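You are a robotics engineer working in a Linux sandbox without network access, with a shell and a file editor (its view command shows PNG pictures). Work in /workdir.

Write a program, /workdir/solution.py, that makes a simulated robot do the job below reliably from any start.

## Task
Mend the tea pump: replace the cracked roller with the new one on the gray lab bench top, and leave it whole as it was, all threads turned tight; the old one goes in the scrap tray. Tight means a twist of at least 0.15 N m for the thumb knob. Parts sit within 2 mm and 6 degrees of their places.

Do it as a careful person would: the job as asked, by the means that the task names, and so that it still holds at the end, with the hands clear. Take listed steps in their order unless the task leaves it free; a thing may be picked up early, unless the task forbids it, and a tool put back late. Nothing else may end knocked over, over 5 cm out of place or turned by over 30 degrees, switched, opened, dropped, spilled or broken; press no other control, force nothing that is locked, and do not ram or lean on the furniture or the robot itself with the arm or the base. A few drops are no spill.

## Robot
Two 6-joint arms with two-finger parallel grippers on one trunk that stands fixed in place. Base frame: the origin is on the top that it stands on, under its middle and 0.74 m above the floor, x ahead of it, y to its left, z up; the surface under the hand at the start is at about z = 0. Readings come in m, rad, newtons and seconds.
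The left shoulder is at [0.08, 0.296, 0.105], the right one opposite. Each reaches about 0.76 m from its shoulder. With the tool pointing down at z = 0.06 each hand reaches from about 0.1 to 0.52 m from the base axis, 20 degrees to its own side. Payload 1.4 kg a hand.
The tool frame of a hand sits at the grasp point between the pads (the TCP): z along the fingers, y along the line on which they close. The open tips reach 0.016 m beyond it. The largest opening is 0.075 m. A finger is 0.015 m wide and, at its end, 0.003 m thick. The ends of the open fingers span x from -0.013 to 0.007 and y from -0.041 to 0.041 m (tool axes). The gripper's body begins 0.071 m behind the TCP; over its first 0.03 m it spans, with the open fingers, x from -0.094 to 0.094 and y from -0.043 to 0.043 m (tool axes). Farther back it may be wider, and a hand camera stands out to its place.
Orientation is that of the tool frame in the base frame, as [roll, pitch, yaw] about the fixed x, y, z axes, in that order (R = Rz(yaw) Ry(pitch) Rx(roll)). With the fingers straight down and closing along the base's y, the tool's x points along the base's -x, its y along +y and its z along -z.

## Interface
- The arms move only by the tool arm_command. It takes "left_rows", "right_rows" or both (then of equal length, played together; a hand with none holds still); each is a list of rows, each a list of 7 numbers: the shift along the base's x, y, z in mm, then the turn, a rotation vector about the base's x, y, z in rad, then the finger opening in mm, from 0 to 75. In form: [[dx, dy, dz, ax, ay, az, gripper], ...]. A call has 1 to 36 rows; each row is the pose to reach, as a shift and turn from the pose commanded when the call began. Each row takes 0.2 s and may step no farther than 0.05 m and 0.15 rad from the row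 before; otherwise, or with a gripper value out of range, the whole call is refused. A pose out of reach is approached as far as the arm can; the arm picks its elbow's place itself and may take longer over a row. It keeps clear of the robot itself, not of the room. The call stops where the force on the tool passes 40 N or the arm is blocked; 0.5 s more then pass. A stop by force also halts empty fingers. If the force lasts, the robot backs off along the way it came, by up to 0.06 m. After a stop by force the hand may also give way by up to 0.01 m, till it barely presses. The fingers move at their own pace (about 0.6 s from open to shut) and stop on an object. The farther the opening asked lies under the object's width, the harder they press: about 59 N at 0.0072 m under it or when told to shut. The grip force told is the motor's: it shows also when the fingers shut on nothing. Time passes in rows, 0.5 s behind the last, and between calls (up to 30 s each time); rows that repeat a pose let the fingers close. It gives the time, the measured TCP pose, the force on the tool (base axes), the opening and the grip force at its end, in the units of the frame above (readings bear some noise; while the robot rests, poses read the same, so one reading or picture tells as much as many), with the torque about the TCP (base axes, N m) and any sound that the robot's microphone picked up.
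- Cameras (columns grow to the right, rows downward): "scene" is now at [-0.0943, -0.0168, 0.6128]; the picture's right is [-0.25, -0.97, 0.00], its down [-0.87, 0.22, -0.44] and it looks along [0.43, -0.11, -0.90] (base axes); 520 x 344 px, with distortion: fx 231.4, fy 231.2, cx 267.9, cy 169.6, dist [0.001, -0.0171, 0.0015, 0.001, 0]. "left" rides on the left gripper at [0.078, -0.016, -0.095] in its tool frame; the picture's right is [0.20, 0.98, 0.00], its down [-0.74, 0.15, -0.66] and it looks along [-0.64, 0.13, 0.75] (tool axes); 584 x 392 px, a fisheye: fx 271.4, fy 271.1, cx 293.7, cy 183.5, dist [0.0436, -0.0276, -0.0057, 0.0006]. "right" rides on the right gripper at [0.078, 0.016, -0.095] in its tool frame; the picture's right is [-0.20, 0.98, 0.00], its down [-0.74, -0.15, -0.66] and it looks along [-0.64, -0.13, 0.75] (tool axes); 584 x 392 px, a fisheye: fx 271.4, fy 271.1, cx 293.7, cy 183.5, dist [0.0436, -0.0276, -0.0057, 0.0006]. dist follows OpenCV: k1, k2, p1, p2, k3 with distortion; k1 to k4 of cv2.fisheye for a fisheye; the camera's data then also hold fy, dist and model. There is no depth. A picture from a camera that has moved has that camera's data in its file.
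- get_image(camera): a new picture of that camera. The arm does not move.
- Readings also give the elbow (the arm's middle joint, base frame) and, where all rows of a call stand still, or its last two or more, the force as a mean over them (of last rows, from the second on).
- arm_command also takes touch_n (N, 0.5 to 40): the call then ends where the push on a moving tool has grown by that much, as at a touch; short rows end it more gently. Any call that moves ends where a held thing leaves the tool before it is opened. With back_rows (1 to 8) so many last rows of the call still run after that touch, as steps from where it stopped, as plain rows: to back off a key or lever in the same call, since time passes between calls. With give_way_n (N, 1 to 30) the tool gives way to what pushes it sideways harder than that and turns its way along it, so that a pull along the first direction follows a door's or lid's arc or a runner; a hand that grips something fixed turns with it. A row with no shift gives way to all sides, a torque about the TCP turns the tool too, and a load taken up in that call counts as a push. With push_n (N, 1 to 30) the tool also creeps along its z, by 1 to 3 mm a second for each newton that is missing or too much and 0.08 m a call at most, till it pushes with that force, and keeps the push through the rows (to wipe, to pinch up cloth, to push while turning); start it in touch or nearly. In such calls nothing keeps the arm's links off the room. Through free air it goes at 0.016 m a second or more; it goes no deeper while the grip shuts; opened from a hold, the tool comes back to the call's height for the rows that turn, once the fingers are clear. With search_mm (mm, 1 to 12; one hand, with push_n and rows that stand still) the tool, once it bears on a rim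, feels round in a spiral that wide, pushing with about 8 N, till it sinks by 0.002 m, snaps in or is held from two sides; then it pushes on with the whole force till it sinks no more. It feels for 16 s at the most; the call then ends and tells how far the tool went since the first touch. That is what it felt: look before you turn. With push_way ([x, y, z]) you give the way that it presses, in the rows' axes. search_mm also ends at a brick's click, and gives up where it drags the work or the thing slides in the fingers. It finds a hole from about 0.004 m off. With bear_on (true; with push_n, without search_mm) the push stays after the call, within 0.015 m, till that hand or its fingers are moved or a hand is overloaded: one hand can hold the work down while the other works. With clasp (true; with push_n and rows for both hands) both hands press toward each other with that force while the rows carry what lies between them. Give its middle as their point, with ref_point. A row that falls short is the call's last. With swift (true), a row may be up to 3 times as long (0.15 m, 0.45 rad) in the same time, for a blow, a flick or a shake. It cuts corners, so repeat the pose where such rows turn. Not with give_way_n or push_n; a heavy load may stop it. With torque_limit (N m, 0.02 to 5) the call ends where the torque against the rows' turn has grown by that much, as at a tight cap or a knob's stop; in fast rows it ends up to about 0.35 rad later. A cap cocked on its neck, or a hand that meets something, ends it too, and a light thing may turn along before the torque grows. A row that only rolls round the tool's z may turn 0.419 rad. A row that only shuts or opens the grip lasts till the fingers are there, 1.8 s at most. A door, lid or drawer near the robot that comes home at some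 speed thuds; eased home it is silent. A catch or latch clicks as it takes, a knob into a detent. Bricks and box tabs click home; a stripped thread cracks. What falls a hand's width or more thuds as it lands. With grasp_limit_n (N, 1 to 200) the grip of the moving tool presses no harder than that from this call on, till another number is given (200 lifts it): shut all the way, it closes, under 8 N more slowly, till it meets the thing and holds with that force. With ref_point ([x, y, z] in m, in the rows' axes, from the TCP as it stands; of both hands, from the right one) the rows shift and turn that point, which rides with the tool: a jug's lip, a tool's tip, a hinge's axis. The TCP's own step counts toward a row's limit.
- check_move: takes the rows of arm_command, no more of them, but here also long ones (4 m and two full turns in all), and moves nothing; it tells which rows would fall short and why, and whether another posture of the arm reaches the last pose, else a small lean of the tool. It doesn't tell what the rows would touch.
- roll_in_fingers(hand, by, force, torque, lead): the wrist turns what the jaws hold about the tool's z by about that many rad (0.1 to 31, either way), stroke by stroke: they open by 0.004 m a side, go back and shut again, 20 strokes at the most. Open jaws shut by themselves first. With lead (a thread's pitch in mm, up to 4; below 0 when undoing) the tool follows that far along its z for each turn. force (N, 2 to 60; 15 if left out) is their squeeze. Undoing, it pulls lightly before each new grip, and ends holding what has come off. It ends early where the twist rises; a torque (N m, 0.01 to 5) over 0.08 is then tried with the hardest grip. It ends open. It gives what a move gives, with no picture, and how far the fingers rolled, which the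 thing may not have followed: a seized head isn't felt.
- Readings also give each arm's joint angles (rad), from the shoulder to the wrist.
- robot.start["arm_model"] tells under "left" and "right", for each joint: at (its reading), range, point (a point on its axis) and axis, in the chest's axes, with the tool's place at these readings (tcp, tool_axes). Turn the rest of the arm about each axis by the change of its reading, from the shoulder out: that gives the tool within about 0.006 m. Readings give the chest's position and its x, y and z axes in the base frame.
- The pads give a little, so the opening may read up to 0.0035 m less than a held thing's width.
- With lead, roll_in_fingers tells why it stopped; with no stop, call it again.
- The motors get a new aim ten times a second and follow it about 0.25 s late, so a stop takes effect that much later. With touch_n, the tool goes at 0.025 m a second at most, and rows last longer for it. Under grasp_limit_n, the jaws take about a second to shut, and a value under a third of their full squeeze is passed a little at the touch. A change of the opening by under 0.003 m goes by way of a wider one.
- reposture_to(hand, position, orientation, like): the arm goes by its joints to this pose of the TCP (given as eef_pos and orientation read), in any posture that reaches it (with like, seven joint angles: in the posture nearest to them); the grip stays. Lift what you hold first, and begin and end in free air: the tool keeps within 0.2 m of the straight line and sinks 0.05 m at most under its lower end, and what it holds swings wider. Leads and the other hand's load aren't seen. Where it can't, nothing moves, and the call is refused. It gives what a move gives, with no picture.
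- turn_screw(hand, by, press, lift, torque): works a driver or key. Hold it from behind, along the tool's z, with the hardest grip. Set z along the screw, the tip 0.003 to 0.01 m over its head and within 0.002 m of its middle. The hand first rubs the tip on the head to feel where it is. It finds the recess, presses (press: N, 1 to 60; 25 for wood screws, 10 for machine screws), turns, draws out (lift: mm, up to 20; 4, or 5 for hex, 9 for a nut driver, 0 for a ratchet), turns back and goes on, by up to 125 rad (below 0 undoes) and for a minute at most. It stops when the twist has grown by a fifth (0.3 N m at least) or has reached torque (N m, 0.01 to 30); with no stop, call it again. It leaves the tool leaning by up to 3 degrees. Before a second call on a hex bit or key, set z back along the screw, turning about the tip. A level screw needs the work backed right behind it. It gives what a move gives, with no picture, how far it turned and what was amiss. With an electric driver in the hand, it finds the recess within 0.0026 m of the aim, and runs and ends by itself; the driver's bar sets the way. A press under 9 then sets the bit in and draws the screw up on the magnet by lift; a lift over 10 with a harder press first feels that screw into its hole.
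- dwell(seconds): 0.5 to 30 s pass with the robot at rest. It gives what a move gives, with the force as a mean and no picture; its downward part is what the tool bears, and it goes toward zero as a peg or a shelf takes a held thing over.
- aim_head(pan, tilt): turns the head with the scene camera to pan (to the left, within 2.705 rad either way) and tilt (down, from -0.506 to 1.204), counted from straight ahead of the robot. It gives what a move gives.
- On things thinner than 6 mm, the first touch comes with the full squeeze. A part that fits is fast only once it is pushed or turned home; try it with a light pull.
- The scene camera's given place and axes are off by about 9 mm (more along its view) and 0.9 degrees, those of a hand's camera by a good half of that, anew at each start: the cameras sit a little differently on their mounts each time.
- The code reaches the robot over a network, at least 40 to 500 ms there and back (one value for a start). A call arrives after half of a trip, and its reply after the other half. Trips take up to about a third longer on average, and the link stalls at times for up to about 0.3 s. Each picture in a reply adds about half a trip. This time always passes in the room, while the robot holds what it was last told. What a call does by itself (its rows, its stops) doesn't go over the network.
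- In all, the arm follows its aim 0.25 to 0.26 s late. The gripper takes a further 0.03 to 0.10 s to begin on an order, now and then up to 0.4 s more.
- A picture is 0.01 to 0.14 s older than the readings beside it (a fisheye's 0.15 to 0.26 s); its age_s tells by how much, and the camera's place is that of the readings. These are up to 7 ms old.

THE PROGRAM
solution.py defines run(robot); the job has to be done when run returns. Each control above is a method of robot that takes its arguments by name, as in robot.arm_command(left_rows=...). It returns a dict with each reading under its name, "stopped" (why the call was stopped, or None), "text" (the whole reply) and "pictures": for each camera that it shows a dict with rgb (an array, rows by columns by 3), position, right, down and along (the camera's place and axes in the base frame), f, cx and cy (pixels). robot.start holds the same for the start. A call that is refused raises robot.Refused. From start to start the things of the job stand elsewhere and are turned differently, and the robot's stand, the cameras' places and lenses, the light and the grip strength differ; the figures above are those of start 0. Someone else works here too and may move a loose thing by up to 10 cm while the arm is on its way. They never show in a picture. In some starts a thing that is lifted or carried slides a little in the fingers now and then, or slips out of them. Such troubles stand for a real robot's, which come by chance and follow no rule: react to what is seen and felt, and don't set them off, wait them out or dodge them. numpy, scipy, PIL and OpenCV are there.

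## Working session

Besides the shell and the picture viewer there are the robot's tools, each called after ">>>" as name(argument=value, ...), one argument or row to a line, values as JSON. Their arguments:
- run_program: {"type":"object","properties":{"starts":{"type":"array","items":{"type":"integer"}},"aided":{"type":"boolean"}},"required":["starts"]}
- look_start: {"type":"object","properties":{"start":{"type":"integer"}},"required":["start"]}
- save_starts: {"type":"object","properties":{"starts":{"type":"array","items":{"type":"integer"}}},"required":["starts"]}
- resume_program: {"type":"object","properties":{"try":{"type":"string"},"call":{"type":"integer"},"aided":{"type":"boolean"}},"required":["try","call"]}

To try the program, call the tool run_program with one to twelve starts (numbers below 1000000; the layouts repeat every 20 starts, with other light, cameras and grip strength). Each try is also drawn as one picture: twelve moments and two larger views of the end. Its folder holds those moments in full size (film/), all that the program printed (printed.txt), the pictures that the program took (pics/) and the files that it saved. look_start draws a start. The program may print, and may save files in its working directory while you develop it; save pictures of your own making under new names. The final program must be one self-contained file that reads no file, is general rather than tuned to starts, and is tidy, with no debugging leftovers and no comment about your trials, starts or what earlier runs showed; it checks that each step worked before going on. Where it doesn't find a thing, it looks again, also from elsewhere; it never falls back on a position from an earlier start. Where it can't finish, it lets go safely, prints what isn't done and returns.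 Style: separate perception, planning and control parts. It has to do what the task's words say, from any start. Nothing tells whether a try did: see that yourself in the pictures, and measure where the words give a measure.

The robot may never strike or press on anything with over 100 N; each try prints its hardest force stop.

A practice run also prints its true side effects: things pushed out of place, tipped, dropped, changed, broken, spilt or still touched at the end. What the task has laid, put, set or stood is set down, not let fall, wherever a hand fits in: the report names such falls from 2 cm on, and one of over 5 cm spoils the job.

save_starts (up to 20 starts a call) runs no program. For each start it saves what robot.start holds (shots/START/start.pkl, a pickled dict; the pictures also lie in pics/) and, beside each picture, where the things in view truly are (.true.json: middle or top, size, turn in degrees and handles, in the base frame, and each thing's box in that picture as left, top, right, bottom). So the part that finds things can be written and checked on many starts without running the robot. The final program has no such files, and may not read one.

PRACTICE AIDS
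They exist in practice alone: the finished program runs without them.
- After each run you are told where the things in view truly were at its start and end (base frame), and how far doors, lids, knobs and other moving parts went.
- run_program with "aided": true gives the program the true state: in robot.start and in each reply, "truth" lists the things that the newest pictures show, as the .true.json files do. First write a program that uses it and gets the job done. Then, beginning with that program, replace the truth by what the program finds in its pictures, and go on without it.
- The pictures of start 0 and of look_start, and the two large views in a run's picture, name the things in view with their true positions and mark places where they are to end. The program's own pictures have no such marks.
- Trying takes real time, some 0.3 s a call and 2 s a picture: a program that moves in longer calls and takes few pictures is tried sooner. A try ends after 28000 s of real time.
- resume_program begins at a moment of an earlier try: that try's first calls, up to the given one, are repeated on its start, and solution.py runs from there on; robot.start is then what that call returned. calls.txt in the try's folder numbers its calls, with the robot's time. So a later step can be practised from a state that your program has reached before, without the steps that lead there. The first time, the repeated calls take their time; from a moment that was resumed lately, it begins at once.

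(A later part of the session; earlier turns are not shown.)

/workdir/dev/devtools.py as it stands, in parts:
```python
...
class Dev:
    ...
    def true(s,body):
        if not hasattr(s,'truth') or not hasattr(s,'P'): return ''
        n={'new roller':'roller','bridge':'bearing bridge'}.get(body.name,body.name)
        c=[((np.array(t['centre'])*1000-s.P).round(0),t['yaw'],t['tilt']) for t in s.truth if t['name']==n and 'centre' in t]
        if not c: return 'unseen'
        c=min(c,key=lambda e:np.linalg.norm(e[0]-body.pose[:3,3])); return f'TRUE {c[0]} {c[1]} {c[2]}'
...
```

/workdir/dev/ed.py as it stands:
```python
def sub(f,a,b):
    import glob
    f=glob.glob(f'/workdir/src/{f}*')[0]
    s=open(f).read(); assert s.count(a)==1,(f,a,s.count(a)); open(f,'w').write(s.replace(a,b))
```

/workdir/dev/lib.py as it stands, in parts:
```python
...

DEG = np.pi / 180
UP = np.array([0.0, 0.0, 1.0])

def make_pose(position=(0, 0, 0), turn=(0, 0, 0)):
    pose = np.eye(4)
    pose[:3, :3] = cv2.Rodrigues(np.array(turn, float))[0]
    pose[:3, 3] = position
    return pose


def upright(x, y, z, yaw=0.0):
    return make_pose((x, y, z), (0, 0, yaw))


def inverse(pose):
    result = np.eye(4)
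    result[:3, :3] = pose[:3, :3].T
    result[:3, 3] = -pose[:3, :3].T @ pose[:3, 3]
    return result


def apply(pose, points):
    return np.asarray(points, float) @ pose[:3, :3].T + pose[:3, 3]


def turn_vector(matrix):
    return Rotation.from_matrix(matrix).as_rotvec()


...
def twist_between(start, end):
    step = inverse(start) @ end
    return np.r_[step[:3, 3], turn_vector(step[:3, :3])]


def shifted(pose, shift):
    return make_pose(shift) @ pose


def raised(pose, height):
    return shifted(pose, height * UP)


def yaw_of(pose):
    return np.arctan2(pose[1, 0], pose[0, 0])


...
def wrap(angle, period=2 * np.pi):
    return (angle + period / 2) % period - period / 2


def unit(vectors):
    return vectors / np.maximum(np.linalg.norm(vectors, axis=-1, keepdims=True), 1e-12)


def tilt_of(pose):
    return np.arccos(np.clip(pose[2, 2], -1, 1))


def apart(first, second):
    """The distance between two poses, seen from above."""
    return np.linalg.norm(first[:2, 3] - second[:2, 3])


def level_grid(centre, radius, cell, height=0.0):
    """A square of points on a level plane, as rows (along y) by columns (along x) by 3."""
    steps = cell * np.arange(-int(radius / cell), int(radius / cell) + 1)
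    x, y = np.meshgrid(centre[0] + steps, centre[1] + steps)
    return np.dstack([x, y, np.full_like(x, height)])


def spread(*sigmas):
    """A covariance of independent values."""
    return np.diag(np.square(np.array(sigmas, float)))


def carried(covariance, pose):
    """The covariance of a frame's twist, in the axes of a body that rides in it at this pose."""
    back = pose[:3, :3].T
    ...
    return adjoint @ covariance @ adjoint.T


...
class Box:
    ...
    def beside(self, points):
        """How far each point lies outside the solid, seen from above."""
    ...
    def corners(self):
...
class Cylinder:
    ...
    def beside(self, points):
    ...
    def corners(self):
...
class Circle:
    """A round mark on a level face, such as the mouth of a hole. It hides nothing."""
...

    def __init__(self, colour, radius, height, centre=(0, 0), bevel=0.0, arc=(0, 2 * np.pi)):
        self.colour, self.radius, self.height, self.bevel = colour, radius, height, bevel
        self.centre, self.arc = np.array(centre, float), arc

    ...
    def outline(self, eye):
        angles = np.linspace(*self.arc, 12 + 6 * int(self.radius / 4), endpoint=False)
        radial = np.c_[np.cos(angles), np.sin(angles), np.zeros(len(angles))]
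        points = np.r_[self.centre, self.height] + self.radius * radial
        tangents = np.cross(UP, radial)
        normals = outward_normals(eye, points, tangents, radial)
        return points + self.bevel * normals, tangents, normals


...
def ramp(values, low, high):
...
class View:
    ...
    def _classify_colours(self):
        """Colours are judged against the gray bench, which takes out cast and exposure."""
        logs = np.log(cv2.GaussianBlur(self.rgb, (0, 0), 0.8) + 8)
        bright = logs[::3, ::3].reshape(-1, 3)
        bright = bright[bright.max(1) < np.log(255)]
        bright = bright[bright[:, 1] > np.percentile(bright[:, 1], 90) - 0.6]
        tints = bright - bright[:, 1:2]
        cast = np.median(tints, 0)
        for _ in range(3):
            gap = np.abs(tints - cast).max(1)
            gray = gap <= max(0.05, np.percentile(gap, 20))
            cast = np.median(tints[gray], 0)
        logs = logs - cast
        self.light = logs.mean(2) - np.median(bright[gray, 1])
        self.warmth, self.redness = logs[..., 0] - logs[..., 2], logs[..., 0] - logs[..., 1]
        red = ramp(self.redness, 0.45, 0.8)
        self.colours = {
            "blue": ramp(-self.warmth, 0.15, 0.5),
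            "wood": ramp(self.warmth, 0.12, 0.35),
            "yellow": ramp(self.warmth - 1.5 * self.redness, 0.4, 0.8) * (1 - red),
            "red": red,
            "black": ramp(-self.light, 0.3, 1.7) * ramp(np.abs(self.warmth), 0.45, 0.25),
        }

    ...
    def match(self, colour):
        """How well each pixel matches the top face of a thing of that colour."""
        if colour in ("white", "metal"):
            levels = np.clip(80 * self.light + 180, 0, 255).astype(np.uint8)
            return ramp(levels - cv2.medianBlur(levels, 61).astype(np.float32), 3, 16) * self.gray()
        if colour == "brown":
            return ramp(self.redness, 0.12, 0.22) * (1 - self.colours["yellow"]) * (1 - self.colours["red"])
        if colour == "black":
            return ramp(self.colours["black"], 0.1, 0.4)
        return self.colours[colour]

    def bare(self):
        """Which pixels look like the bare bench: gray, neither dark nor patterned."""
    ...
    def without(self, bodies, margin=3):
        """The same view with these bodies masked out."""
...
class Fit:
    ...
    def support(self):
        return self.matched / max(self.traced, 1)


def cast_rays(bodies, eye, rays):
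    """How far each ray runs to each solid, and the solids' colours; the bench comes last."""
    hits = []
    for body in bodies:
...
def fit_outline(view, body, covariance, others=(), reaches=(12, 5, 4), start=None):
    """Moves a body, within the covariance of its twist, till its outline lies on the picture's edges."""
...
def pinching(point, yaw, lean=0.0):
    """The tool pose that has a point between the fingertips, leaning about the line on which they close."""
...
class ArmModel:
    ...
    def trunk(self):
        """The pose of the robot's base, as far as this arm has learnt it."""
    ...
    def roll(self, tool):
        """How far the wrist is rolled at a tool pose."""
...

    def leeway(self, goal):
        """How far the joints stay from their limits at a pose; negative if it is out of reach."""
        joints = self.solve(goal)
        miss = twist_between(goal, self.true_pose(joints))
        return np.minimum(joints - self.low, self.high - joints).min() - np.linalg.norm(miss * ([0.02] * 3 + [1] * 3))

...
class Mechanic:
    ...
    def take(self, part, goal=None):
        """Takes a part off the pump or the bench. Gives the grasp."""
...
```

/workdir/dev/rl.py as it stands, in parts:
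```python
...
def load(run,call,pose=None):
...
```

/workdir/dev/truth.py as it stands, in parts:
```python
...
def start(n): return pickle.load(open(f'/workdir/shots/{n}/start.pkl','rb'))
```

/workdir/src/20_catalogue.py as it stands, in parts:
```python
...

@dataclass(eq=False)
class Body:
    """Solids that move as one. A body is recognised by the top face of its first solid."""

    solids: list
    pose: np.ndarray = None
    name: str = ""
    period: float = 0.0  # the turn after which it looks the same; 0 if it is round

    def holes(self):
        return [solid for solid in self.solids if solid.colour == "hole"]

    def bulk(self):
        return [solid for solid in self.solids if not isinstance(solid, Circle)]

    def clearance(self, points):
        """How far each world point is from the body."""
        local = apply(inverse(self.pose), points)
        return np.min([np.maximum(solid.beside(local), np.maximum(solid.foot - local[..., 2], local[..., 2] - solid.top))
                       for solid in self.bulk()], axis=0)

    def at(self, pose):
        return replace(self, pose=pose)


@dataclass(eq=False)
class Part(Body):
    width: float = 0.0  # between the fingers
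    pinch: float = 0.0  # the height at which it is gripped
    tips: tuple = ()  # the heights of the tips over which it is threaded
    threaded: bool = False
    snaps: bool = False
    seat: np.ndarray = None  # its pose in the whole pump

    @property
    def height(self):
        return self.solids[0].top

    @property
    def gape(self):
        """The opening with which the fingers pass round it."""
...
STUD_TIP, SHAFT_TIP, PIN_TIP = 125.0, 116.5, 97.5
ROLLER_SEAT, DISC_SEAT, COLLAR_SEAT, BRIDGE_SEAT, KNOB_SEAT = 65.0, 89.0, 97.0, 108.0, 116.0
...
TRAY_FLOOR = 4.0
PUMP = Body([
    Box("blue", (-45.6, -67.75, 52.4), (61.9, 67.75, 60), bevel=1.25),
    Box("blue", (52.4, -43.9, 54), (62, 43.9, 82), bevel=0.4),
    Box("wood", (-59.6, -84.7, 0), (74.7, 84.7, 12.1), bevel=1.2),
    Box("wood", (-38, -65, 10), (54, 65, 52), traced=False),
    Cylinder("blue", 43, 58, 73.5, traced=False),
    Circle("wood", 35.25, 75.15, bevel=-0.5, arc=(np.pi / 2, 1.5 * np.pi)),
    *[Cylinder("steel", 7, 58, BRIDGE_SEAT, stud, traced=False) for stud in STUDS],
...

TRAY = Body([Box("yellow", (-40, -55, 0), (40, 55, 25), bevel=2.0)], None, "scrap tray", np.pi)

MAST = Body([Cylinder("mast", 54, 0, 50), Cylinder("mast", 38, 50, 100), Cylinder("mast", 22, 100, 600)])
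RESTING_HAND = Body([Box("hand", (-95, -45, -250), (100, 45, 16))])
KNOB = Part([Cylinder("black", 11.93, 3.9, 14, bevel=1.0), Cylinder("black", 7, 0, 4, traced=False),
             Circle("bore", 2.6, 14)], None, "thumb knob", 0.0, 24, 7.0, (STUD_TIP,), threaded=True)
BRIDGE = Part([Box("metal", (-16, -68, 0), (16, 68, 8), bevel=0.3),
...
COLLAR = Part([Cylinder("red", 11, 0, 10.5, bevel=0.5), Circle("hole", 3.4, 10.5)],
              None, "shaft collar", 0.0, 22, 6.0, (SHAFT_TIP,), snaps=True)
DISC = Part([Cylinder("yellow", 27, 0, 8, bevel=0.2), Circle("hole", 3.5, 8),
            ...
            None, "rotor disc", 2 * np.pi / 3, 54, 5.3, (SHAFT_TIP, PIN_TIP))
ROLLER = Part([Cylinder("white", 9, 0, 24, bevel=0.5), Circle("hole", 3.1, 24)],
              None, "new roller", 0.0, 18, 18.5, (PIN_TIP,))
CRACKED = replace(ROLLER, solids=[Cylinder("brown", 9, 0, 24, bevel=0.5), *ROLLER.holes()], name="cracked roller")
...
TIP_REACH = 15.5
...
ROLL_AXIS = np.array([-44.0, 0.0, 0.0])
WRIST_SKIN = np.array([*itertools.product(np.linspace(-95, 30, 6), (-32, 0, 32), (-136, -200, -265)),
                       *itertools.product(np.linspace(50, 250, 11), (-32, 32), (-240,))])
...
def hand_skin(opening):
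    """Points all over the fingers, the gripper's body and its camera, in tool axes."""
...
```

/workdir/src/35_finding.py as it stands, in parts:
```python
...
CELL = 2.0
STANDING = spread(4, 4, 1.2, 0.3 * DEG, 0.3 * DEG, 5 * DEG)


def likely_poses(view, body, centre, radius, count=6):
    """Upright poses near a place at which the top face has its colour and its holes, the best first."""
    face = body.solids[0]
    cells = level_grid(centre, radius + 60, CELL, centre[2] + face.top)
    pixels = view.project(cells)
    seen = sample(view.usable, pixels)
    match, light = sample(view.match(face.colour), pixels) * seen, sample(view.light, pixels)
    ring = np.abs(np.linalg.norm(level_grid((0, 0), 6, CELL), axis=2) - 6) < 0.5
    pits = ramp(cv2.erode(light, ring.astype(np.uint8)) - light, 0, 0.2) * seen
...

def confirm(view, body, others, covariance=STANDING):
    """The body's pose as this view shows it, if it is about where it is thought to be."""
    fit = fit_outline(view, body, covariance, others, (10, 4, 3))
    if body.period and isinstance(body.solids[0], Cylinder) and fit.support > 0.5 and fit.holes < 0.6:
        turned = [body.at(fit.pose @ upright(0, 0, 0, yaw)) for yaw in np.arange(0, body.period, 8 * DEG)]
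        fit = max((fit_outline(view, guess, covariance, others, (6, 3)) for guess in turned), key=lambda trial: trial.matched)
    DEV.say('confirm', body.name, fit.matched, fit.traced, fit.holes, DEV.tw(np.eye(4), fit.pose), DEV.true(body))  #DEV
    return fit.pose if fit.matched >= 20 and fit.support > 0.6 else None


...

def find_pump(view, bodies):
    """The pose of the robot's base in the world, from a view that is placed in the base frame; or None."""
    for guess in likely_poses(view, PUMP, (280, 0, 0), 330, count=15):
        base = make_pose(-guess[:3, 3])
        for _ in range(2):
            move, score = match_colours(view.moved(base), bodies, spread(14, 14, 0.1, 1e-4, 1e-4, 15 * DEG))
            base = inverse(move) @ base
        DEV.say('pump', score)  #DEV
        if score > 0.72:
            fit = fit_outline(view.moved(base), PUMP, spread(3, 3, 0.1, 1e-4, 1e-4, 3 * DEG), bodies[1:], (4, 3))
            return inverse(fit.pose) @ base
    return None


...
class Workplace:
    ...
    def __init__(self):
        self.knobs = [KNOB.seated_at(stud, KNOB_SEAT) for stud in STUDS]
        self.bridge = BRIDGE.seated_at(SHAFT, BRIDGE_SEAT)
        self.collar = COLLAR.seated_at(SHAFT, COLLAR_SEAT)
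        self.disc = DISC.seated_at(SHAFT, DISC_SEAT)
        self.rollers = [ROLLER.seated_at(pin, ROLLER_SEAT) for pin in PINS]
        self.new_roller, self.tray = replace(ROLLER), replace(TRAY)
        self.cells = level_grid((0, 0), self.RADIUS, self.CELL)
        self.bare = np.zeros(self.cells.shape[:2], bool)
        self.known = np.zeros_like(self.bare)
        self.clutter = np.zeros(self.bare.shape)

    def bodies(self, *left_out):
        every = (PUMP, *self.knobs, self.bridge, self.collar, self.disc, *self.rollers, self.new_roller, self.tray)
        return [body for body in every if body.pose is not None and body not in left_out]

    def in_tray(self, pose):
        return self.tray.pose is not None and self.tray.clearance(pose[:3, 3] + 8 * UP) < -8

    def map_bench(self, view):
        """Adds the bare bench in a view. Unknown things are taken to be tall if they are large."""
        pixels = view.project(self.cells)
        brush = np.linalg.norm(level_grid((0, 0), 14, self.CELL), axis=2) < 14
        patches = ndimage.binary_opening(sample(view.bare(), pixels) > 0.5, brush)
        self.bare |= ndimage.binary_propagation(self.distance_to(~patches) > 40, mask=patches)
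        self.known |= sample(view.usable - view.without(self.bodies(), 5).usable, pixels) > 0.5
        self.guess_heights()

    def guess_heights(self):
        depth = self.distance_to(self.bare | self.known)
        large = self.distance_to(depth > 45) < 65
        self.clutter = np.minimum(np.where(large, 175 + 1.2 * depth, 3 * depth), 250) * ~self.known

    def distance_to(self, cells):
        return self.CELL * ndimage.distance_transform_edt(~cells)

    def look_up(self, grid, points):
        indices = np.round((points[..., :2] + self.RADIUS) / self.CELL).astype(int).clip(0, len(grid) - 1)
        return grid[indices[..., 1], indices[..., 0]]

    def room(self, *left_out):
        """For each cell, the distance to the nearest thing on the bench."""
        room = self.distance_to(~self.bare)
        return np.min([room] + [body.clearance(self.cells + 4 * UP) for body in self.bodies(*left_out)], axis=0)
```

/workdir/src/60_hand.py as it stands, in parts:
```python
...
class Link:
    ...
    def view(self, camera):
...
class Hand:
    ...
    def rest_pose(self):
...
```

```bash
cd /workdir/dev && cat > e4.py <<'E'
from ed import sub
# ---------------- geometry
sub('10','''def yaw_of(pose):''','''def swung(pose, angle):
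    """The pose turned about the vertical through its origin."""
    return upright(*pose[:3, 3], angle) @ shifted(pose, -pose[:3, 3])


def part_way(start, goal, share):
    turn = turn_vector(start[:3, :3].T @ goal[:3, :3])
    return shifted(start @ make_pose(turn=share * turn), share * (goal - start)[:3, 3])


def between(start, goal, step, turn_step):
    """Poses along the straight way to the goal, the start left out."""
    twist = twist_between(start, goal)
    count = int(max(np.linalg.norm(twist[:3]) / step, np.linalg.norm(twist[3:]) / turn_step)) + 1
    return [part_way(start, goal, (number + 1) / count) for number in range(count)]


def yaw_of(pose):''')
sub('10','''def apart(first, second):''','''def attitude(yaw, tilt):
    return upright(0, 0, 0, yaw) @ make_pose(turn=(tilt, 0, 0))


def squared(pose):
    """The attitude nearest to a pose in which a thing stands, lies on its side or is upside down."""
    quarters = round(tilt_of(pose) / QUARTER)
    return attitude(np.arctan2(pose[0, 2], -pose[1, 2]) if quarters == 1 else yaw_of(pose), quarters * QUARTER)


def apart(first, second):''')
sub('10','''DEG = np.pi / 180
''','''DEG, QUARTER = np.pi / 180, np.pi / 2
''')
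sub('10','''bevel=0.0, arc=(0, 2 * np.pi)):''','''bevel=0.0, arc=(0, 2 * np.pi), count=12):''')
sub('10','''self.centre, self.arc = np.array(centre, float), arc''','''self.centre, self.arc, self.count = np.array(centre, float), arc, count''')
sub('10','12 + 6 * int(self.radius / 4), endpoint','self.count, endpoint')
# ---------------- catalogue
sub('20','arc=(np.pi / 2, 1.5 * np.pi))','arc=(QUARTER, 3 * QUARTER), count=60)')
s=open('/workdir/src/20_catalogue.py').read()
a=s.index('@dataclass(eq=False)\nclass Part'); b=s.index('STUDS =')
s=s[:a]+'''@dataclass(eq=False)
class Part(Body):
    width: float = 0.0  # between the fingers
    pinch: float = 0.0  # the height at which it is gripped
    tips: tuple = ()  # the heights of the tips of the posts over which it goes
    tumbles: tuple = ()  # the tilts at which it can rest and look otherwise than upright
    threaded: bool = False
    snaps: bool = False
    seat: np.ndarray = None  # its pose in the whole pump
    fast: bool = False  # it has been pressed or screwed home
    adrift: bool = False  # it has been handled and not been seen to stand since

    @property
    def height(self):
        return self.solids[0].top

    @property
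    def gape(self):
        """The opening with which the fingers pass round it."""
        return self.width + 12

    def middle(self):
        return apply(self.pose, self.height / 2 * UP)

    def lowest(self):
        return min(apply(self.pose, solid.corners())[:, 2].min() for solid in self.bulk())

    def tumbled(self):
        return tilt_of(self.pose) > QUARTER / 2

    def on_post(self):
        return self.seat is not None and apart(self.pose, self.seat) < 2.5 and tilt_of(self.pose) < 15 * DEG

    def put_on(self, foot, turned):
        """The pose in which, turned like that, it touches a level face and has its middle over the foot."""
        part = self.at(turned)
        return shifted(turned, np.subtract(foot, (*part.middle()[:2], part.lowest())))

    def seated_at(self, spot, height):
        return replace(self, pose=upright(*spot, height), seat=upright(*spot, height))


'''+s[b:]
open('/workdir/src/20_catalogue.py','w').write(s)
sub('20','''TRAY = Body([Box("yellow", (-40, -55, 0), (40, 55, 25), bevel=2.0)], None, "scrap tray", np.pi)
''','''TRAY = Part([Box("yellow", (-40, -55, 0), (40, 55, 25), bevel=2.0)], None, "scrap tray", np.pi)
TRAY_SHELL = Body([Box("yellow", (-40, -55, 0), (40, 55, TRAY_FLOOR)),
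                   *[Box("yellow", (x - 2, -55, 0), (x + 2, 55, 25)) for x in (-38, 38)],
                   *[Box("yellow", (-40, y - 2, 0), (40, y + 2, 25)) for y in (-53, 53)]])
''')
sub('20','''             Circle("bore", 2.6, 14)], None, "thumb knob", 0.0, 24, 7.0, (STUD_TIP,), threaded=True)''',
'''             Circle("bore", 2.6, 14), Circle("bore", 2.6, 0)],
            None, "thumb knob", 0.0, 24, 7.0, (STUD_TIP,), (QUARTER, np.pi), threaded=True)''')
sub('20','(SHAFT_TIP,), snaps=True)','(SHAFT_TIP,), (QUARTER,), snaps=True)')
sub('20','''Circle("hole", 3.1, 24)],
              None, "new roller", 0.0, 18, 18.5, (PIN_TIP,))''','''Circle("hole", 3.1, 24, count=26)],
              None, "new roller", 0.0, 18, 18.5, (PIN_TIP,), (QUARTER,))''')
# ---------------- perception
sub('30','''        red = ramp(self.redness, 0.45, 0.8)
''','')
sub('30',''', 0.4, 0.8) * (1 - red),
            "red": red,
            "black": ramp(-self.light, 0.3, 1.7)''',''', 0.4, 0.8),
            "red": ramp(np.minimum(self.redness, 2 * self.redness - self.warmth), 0.18, 0.45),
            "black": ramp(-self.light, 0.0, 1.6)''')
sub('30','ramp(self.colours["black"], 0.1, 0.4)','ramp(self.colours["black"], 0.27, 0.54)')
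sub('30','''        return self.matched / max(self.traced, 1)
''','''        return self.matched / max(self.traced, 1)

    @property
    def evidence(self):
        return self.matched - 1.5 * (self.traced - self.matched)
''')
s=open('/workdir/src/35_finding.py').read()
a=s.index('def confirm'); b=s.index('def find_pump')
s=s[:a]+'''def refine(view, part, others, freedom):
    """Fits a part that is about where it is thought to be. The freedom is that of its middle, in the world's axes."""
    covariance = carried(freedom, shifted(part.pose, -part.middle()))
    fit = fit_outline(view, part, covariance, others, (10, 4, 3))
    if part.period and isinstance(part.solids[0], Cylinder) and fit.support > 0.4 and fit.holes < 0.6:
        turned = [part.at(fit.pose @ upright(0, 0, 0, yaw)) for yaw in np.linspace(-0.5, 0.5, 15) * part.period]
        fit = max((fit_outline(view, guess, covariance, others, (6, 3)) for guess in turned), key=lambda trial: trial.matched)
    if fit.support > 0.4:  #DEV
        DEV.say('refine', part.name, fit.matched, fit.traced, fit.holes, part.at(fit.pose).middle(), yaw_of(fit.pose) / DEG, tilt_of(fit.pose) / DEG, DEV.true(part))  #DEV
    return fit


def floor_under(points, bodies):
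    """The height of the highest upward face at each point's place."""
    return np.max([np.where(solid.beside(apply(inverse(body.pose), points)) < 0, body.pose[2, 3] + solid.top, 0)
                   for body in bodies for solid in body.bulk()], axis=0)


def fit_resting(view, part, others):
    """Fits a part as resting flat on what is under it or, if it is adrift and that is clearly better, askew."""
    foot = (*part.middle()[:2], floor_under(part.middle(), others) if part.adrift else 0.0)
    flat = refine(view, part.at(part.put_on(foot, squared(part.pose))), others, FLAT)
    if not part.adrift or flat.support > 0.85:
        return flat
    askew = refine(view, part, others, ASKEW)
    return askew if askew.support > max(0.6, flat.support + 0.12) else flat


def resting_poses(view, part, glimpse, others):
    """All the poses in which a part may rest to appear in a view where it was glimpsed."""
    if not part.adrift:
        return [glimpse]
    eye = view.pose[:3, 3] - part.height * UP
    ray = glimpse[:3, 3] - eye
    feet = eye + np.outer(np.arange(0, STUD_TIP, 0.5) - eye[2], ray / ray[2])
    turns = [glimpse] + [attitude(yaw, tilt) for tilt in part.tumbles
                         for yaw in np.arange(12 if tilt == QUARTER else 1) * 30 * DEG]
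    return [part.put_on(foot, turned) for foot in feet[np.abs(floor_under(feet, others) - feet[:, 2]) < 0.25]
            for turned in turns]


'''+s[b:]
s=s.replace('''STANDING = spread(4, 4, 1.2, 0.3 * DEG, 0.3 * DEG, 5 * DEG)
''','''FLAT = spread(4, 4, 1.2, 0.3 * DEG, 0.3 * DEG, 7 * DEG)
ASKEW = spread(4, 4, 5, 10 * DEG, 10 * DEG, 7 * DEG)
ON_POST = spread(0.4, 0.4, 2, DEG, DEG, 2 * DEG)
''')
a=s.index('    def bodies(self'); b=s.index('    def map_bench')
s=s[:a]+'''    def bodies(self, *left_out):
        every = (PUMP, *self.knobs, self.bridge, self.collar, self.disc, *self.rollers, self.new_roller, self.tray)
        return [TRAY_SHELL.at(body.pose) if body is self.tray else body
                for body in every if body.pose is not None and body not in left_out]

    def in_tray(self, part):
        return self.tray.clearance(part.middle()) < -6

    def glimpses(self, view, part, centre, radius):
        """Places round a centre where a view shows something like a part, and where no other thing was before."""
        others = self.bodies(part)
        if part.adrift:
            others = [body for body in others if isinstance(body, Part) and body.solids[0].colour == part.solids[0].colour]
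        poses = likely_poses(view.without(others, 1), part, centre, radius, 12)
        return [pose for pose in poses if self.look_up(self.depth, pose[:3, 3]) < 10 - part.solids[0].beside(np.zeros(3))][:5]

    def search(self, view, part, centre, radius):
        """The pose of a part that a view shows within some way of a place, or None."""
        others, glimpses, fits = self.bodies(part), self.glimpses(view, part, (*centre[:2], 0), radius), []
        if part.adrift and np.linalg.norm(centre[:2]) < radius:
            glimpses += self.glimpses(view, part, (0, 0, DISC_SEAT), 90)
            fits = [refine(view, part.at(raised(part.seat, lift)), others, ON_POST)
                    for lift in np.arange(0, part.tips[0] - part.seat[2, 3] + 3, 4.5)]
        fits += [fit_resting(view, part.at(pose), others)
                 for glimpse in glimpses for pose in resting_poses(view, part, glimpse, others)]
        best = max(fits, key=lambda fit: fit.evidence, default=None)
        return best.pose if best and best.evidence > 10 else None

    def follow(self, view, part):
        """The pose of a part that should be where it was last seen but may have been moved, or None."""
        fit = fit_resting(view, part, self.bodies(part))
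        elsewhere = None if fit.support > 0.75 else self.search(view, part, part.middle(), 130)
        return fit.pose if elsewhere is None and fit.support > 0.45 else elsewhere

'''+s[b:]
s=s.replace('''        self.clutter = np.zeros(self.bare.shape)
''','''        self.depth = self.clutter = np.zeros(self.bare.shape)  # how far inside other things, and how high these may be
''')
s=s.replace('''        self.guess_heights()

    def guess_heights(self):
        depth = self.distance_to(self.bare | self.known)
        large = self.distance_to(depth > 45) < 65
        self.clutter = np.minimum(np.where(large, 175 + 1.2 * depth, 3 * depth), 250) * ~self.known
''','''        self.depth = self.distance_to(self.bare | self.known)
        large = self.distance_to(self.depth > 45) < 65
        self.clutter = np.minimum(np.where(large, 175 + 1.2 * self.depth, 3 * self.depth), 250) * ~self.known

    def burial(self, points):
        """How deep the deepest of some points comes into the clutter, with a margin."""
        return (self.look_up(self.clutter, points) + 25 - np.maximum(points[:, 2], 25)).clip(0, 200).max()
''')
s=s.replace('def likely_poses(view, body, centre, radius, count=6)','def likely_poses(view, body, centre, radius, count)').replace('330, count=15','330, 15')
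open('/workdir/src/35_finding.py','w').write(s)
sub('40','''    def leeway(self, goal):''','''    def skin(self, tool, opening):
        """Points all over the hand, the wrist and the forearm, in tool axes."""
        return np.vstack([hand_skin(opening), apply(upright(*ROLL_AXIS, self.roll(tool)), WRIST_SKIN)])

    def leeway(self, goal):''')
E
python e4.py
cat > ../src/50_planning.py <<'E'


# ======================================================================================
# Planning: which hand, how it is turned, which way it goes and where parts are laid down
# ======================================================================================

YAW_STEP = 15 * DEG
YAWS = YAW_STEP * np.arange(24)
LEANS = DEG * np.array([0, 8, 16, 24, -12, -24])
STEEP_LEANS = DEG * np.array([42, -38])  # from one to the other, the hand turns a tumbled part up
STROKE = 120 * DEG
CLEAR_HEIGHT = 142.0  # whatever is above this passes over the pump
MAST_BERTH = 160.0  # this far from the mast, a hand may turn freely
TRAVEL_STEP, TURN_STEP = 30.0, 0.11  # mm and rad a row
NO_ROOM = 100.0  # the cost of a parking place that is not clear


@dataclass
class Grasp:
    hand: object
    yaw: float  # of the tool, from the part's own x
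    lean: float
    offset: tuple = (0, 0)  # from the usual place: along the part's own y, and up

    def tool(self, part):
        point = apply(part.pose, (0, self.offset[0], part.pinch)) + self.offset[1] * UP
        return pinching(point, yaw_of(squared(part.pose)) + self.yaw, self.lean)

    def turned(self, angle):
        return replace(self, yaw=self.yaw + angle)


def fitting_poses(part, pose):
    """All poses in which a part serves as well as in this one."""
    return [swung(pose, yaw) for yaw in YAWS[::max(1, round(part.period / YAW_STEP))]]


def lift_needed(part):
    """How far a part goes straight up before it may swing."""
    return max(5.0, part.tips[0] + 8 - part.pose[2, 3]) if part.on_post() else 35.0


def crossing(model, workplace, start, end):
    """Poses by which a hand crosses over, turning as the wrist allows, drawn in as far as tall things demand."""
    rolled = model.roll(end) - model.roll(start)
    turn = rolled + wrap(yaw_of(end) - yaw_of(start) - rolled)

    def kept(wrist, centre, least, most):
        offset = (wrist[:3, 3] - centre) * (1, 1, 0)
        return shifted(wrist, unit(offset) * np.clip(np.linalg.norm(offset), least, most) - offset)

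    def route(reach):
        first, last = (kept(tool @ make_pose(ROLL_AXIS), model.foot(), 0, reach) for tool in (start, end))
        shares = np.linspace(0, 1, int(1.2 * max(apart(first, last) / TRAVEL_STEP, abs(turn) / TURN_STEP)) + 2)
        wrists = [swung(part_way(first, swung(last, -turn), share), share * turn) for share in shares]
        return [kept(wrist, model.trunk()[:3, 3], MAST_BERTH, np.inf) @ make_pose(-ROLL_AXIS) for wrist in wrists]

    def risk(tools):
        return max(workplace.burial(apply(raised(tool, -50), model.skin(tool, 75))) for tool in tools) // 25

    return min(map(route, (np.inf, 380, 330, 280, 230)), key=risk)


class Planner:
    def __init__(self, workplace, hands):
        self.workplace, self.hands = workplace, hands

    def strain(self, hand, tool, part, moved):
        """How awkward a tool pose at a part is; infinite where it is out of reach or in collision."""
        model = hand.model
        skin = model.skin(tool, part.gape)
        points, behind_tips = apply(tool, skin), (TIP_REACH - skin[:, 2]).clip(0, 90)
        obstacles = [*self.workplace.bodies(moved), MAST.at(model.trunk())]
        obstacles += [RESTING_HAND.at(other.rest_pose()) for other in self.hands if other is not hand]
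        gaps = np.min([body.clearance(points) for body in obstacles], axis=0) - 0.1 * behind_tips
        if gaps.min() < 0.3 or points[behind_tips > 30, 2].min() < 4:
            return np.inf
        leeway = model.leeway(tool)
        if part.on_post():
            leeway = min(leeway, model.leeway(raised(tool, lift_needed(part))))
        if leeway < -0.005:
            return np.inf
        reach = apart(tool @ make_pose(ROLL_AXIS), make_pose(model.foot()))
        return (2 * ramp(leeway, 0.1, 0) + 5 * ramp(gaps, 10, 0).mean() + 0.04 * self.workplace.burial(points)
                + 0.15 * model.roll(tool) ** 2 + 1.5 * ramp(reach, 380, 500))

    def _strains(self, grasp, part, moved):
        """The strain of a grasp at each yaw; on a thread, the worst over a whole stroke."""
        allowed = np.ones(len(YAWS), bool)
        if isinstance(part.solids[0], Box) or abs(part.pose[2, 2]) < 0.7:
            allowed = (np.sin(YAWS) * np.sign(grasp.lean) if grasp.lean in STEEP_LEANS else np.abs(np.sin(YAWS))) > 0.99
        strains = np.full(len(YAWS), np.inf)
        strains[allowed] = [self.strain(grasp.hand, replace(grasp, yaw=yaw).tool(part), part, moved) for yaw in YAWS[allowed]]
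        if part.threaded and part.on_post():
            strains = ndimage.maximum_filter1d(strains, round(STROKE / YAW_STEP) + 1, mode="wrap")
        return strains

    @staticmethod
    def _styles(part, parking):
        """The leans and offsets with which a part may be gripped, with their costs, the best first."""
        styles = [(6 * max(lean, -2 * lean), lean, (0, 0)) for lean in LEANS]
        if parking and not part.on_post():
            offsets = [(0, 3)] + [(along, 0) for along in (-25, 25, -50, 50) if isinstance(part.solids[0], Box)]
            styles += [(cost + 8, lean, offset) for cost, lean, _ in styles for offset in offsets]
        if parking and part.tumbled():
            styles = [(-10.0, lean, (0, 0)) for lean in STEEP_LEANS] + styles
        return styles

    def grasp(self, part, goal=None):
        """The easiest grasp of a part with which it can also be put at the goal or else be parked, or None."""
        best, least = None, np.inf
        detours = {hand: 0.0 if goal is not None else self._parking_places(hand, part)[0][0] for hand in self.hands}
        for (cost, lean, offset), hand in itertools.product(self._styles(part, goal is None), self.hands):
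            cost, grasp = cost + 0.3 * hand.resting + detours[hand], Grasp(hand, 0.0, lean, offset)
            if cost >= least:
                continue
            costs = cost + self._strains(grasp, part, part)
            if goal is not None and costs.min() < least:
                there = self._strains(grasp, part.at(goal), part)
                costs += there.reshape(len(fitting_poses(part, goal)), -1).min(0).take(range(len(YAWS)), mode="wrap")
            if costs.min() < least:
                best, least = grasp.turned(YAWS[costs.argmin()]), costs.min()
        DEV.say('plan', part.name, best and (best.hand.side, round(best.yaw / DEG), round(best.lean / DEG), best.offset), least)  #DEV
        return best

    def stroke(self, knob, grasp):
        """The grasp, turned to the middle of the easiest stroke at the knob's seat."""
        return replace(grasp, yaw=YAWS[self._strains(grasp, knob.at(knob.seat), knob).argmin()])

    def release(self, hand, options):
        """Of (cost, pose) options for the part in a hand, the cheapest first, the easiest pose; or None."""
        best, least = None, NO_ROOM
        for cost, pose in options:
            if cost >= least:
                break
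            cost += self.strain(hand, pose @ inverse(hand.hold), hand.load.at(pose), hand.load)
            if cost < least:
                best, least = pose, cost
        DEV.say('release', None if best is None else DEV.tw(np.eye(4), best), least)  #DEV
        return best

    def _parking_places(self, hand, part):
        """Costs, spots and yaws for a part on the bench, the best first: near the pump, with room all round."""
        room, spots = self.workplace.room(part), self.workplace.cells[::4, ::4].reshape(-1, 3)
        reach = np.linalg.norm(spots[:, :2] - hand.model.foot()[:2], axis=1)
        ahead = apply(inverse(hand.model.trunk()), spots)[:, 0]
        wrists = spots + 100 * unit((spots - hand.model.foot()) * (1, 1, 0))
        trouble = (np.linalg.norm(spots, axis=1) / 60 + 2 * ramp(np.abs(reach - 290), 50, 140) + 1.5 * ramp(ahead, 250, 400)
                   + 2 * ramp(self.workplace.look_up(self.workplace.clutter, wrists), 100, 200))
        handy = (np.abs(reach - 300) < 130) & (ahead > 90)
        spots, trouble = spots[handy], trouble[handy]
        footprint = level_grid((0, 0), 90, 7.0).reshape(-1, 3)
        footprint = footprint[part.solids[0].beside(footprint) < (30 if part.tumbled() else 12)]
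        options = []
        for yaw in YAWS[::2]:
            spare = self.workplace.look_up(room, spots[:, None] + apply(upright(0, 0, 0, yaw), footprint)).min(1)
            costs = trouble + 1.5 * ramp(spare, 30, 8) + NO_ROOM * (spare < 8)
            options += [(cost, spot, yaw) for cost, spot in zip(costs, spots)]
        return sorted(options, key=lambda option: option[0])[:900]

    def parking(self, hand):
        """A pose on the bare bench for the part in a hand, as upright as the hand can set it down; or None."""
        part = hand.load
        turns = [pinching(np.zeros(3), 0.0, lean) @ hand.hold for lean in np.linspace(*STEEP_LEANS, 81)]
        turned = min(turns, key=lambda pose: abs(wrap(tilt_of(pose), QUARTER)) + 0.4 * tilt_of(pose))
        return self.release(hand, ((cost, part.put_on(spot, swung(turned, yaw - yaw_of(squared(turned)))))
                                   for cost, spot, yaw in self._parking_places(hand, part)))
E
sed -n '1,200p' ../src/60_hand.py | grep -n "between\|MAST_BERTH\|_clear_of_mast"
```

```text
10:MAST_BERTH = 160.0  # this far from the mast, a hand may turn freely
37:def between(start, goal, step, turn_step=0.11):
158:                 for aim in between(start, end, 48, turn_step)]
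172:            poses += [] if np.allclose(poses[-1], goal) else between(poses[-1], goal, step)
182:        self.aim = twisted(self.aim, 0.25 * twist_between(self.aim, self.reading))
```

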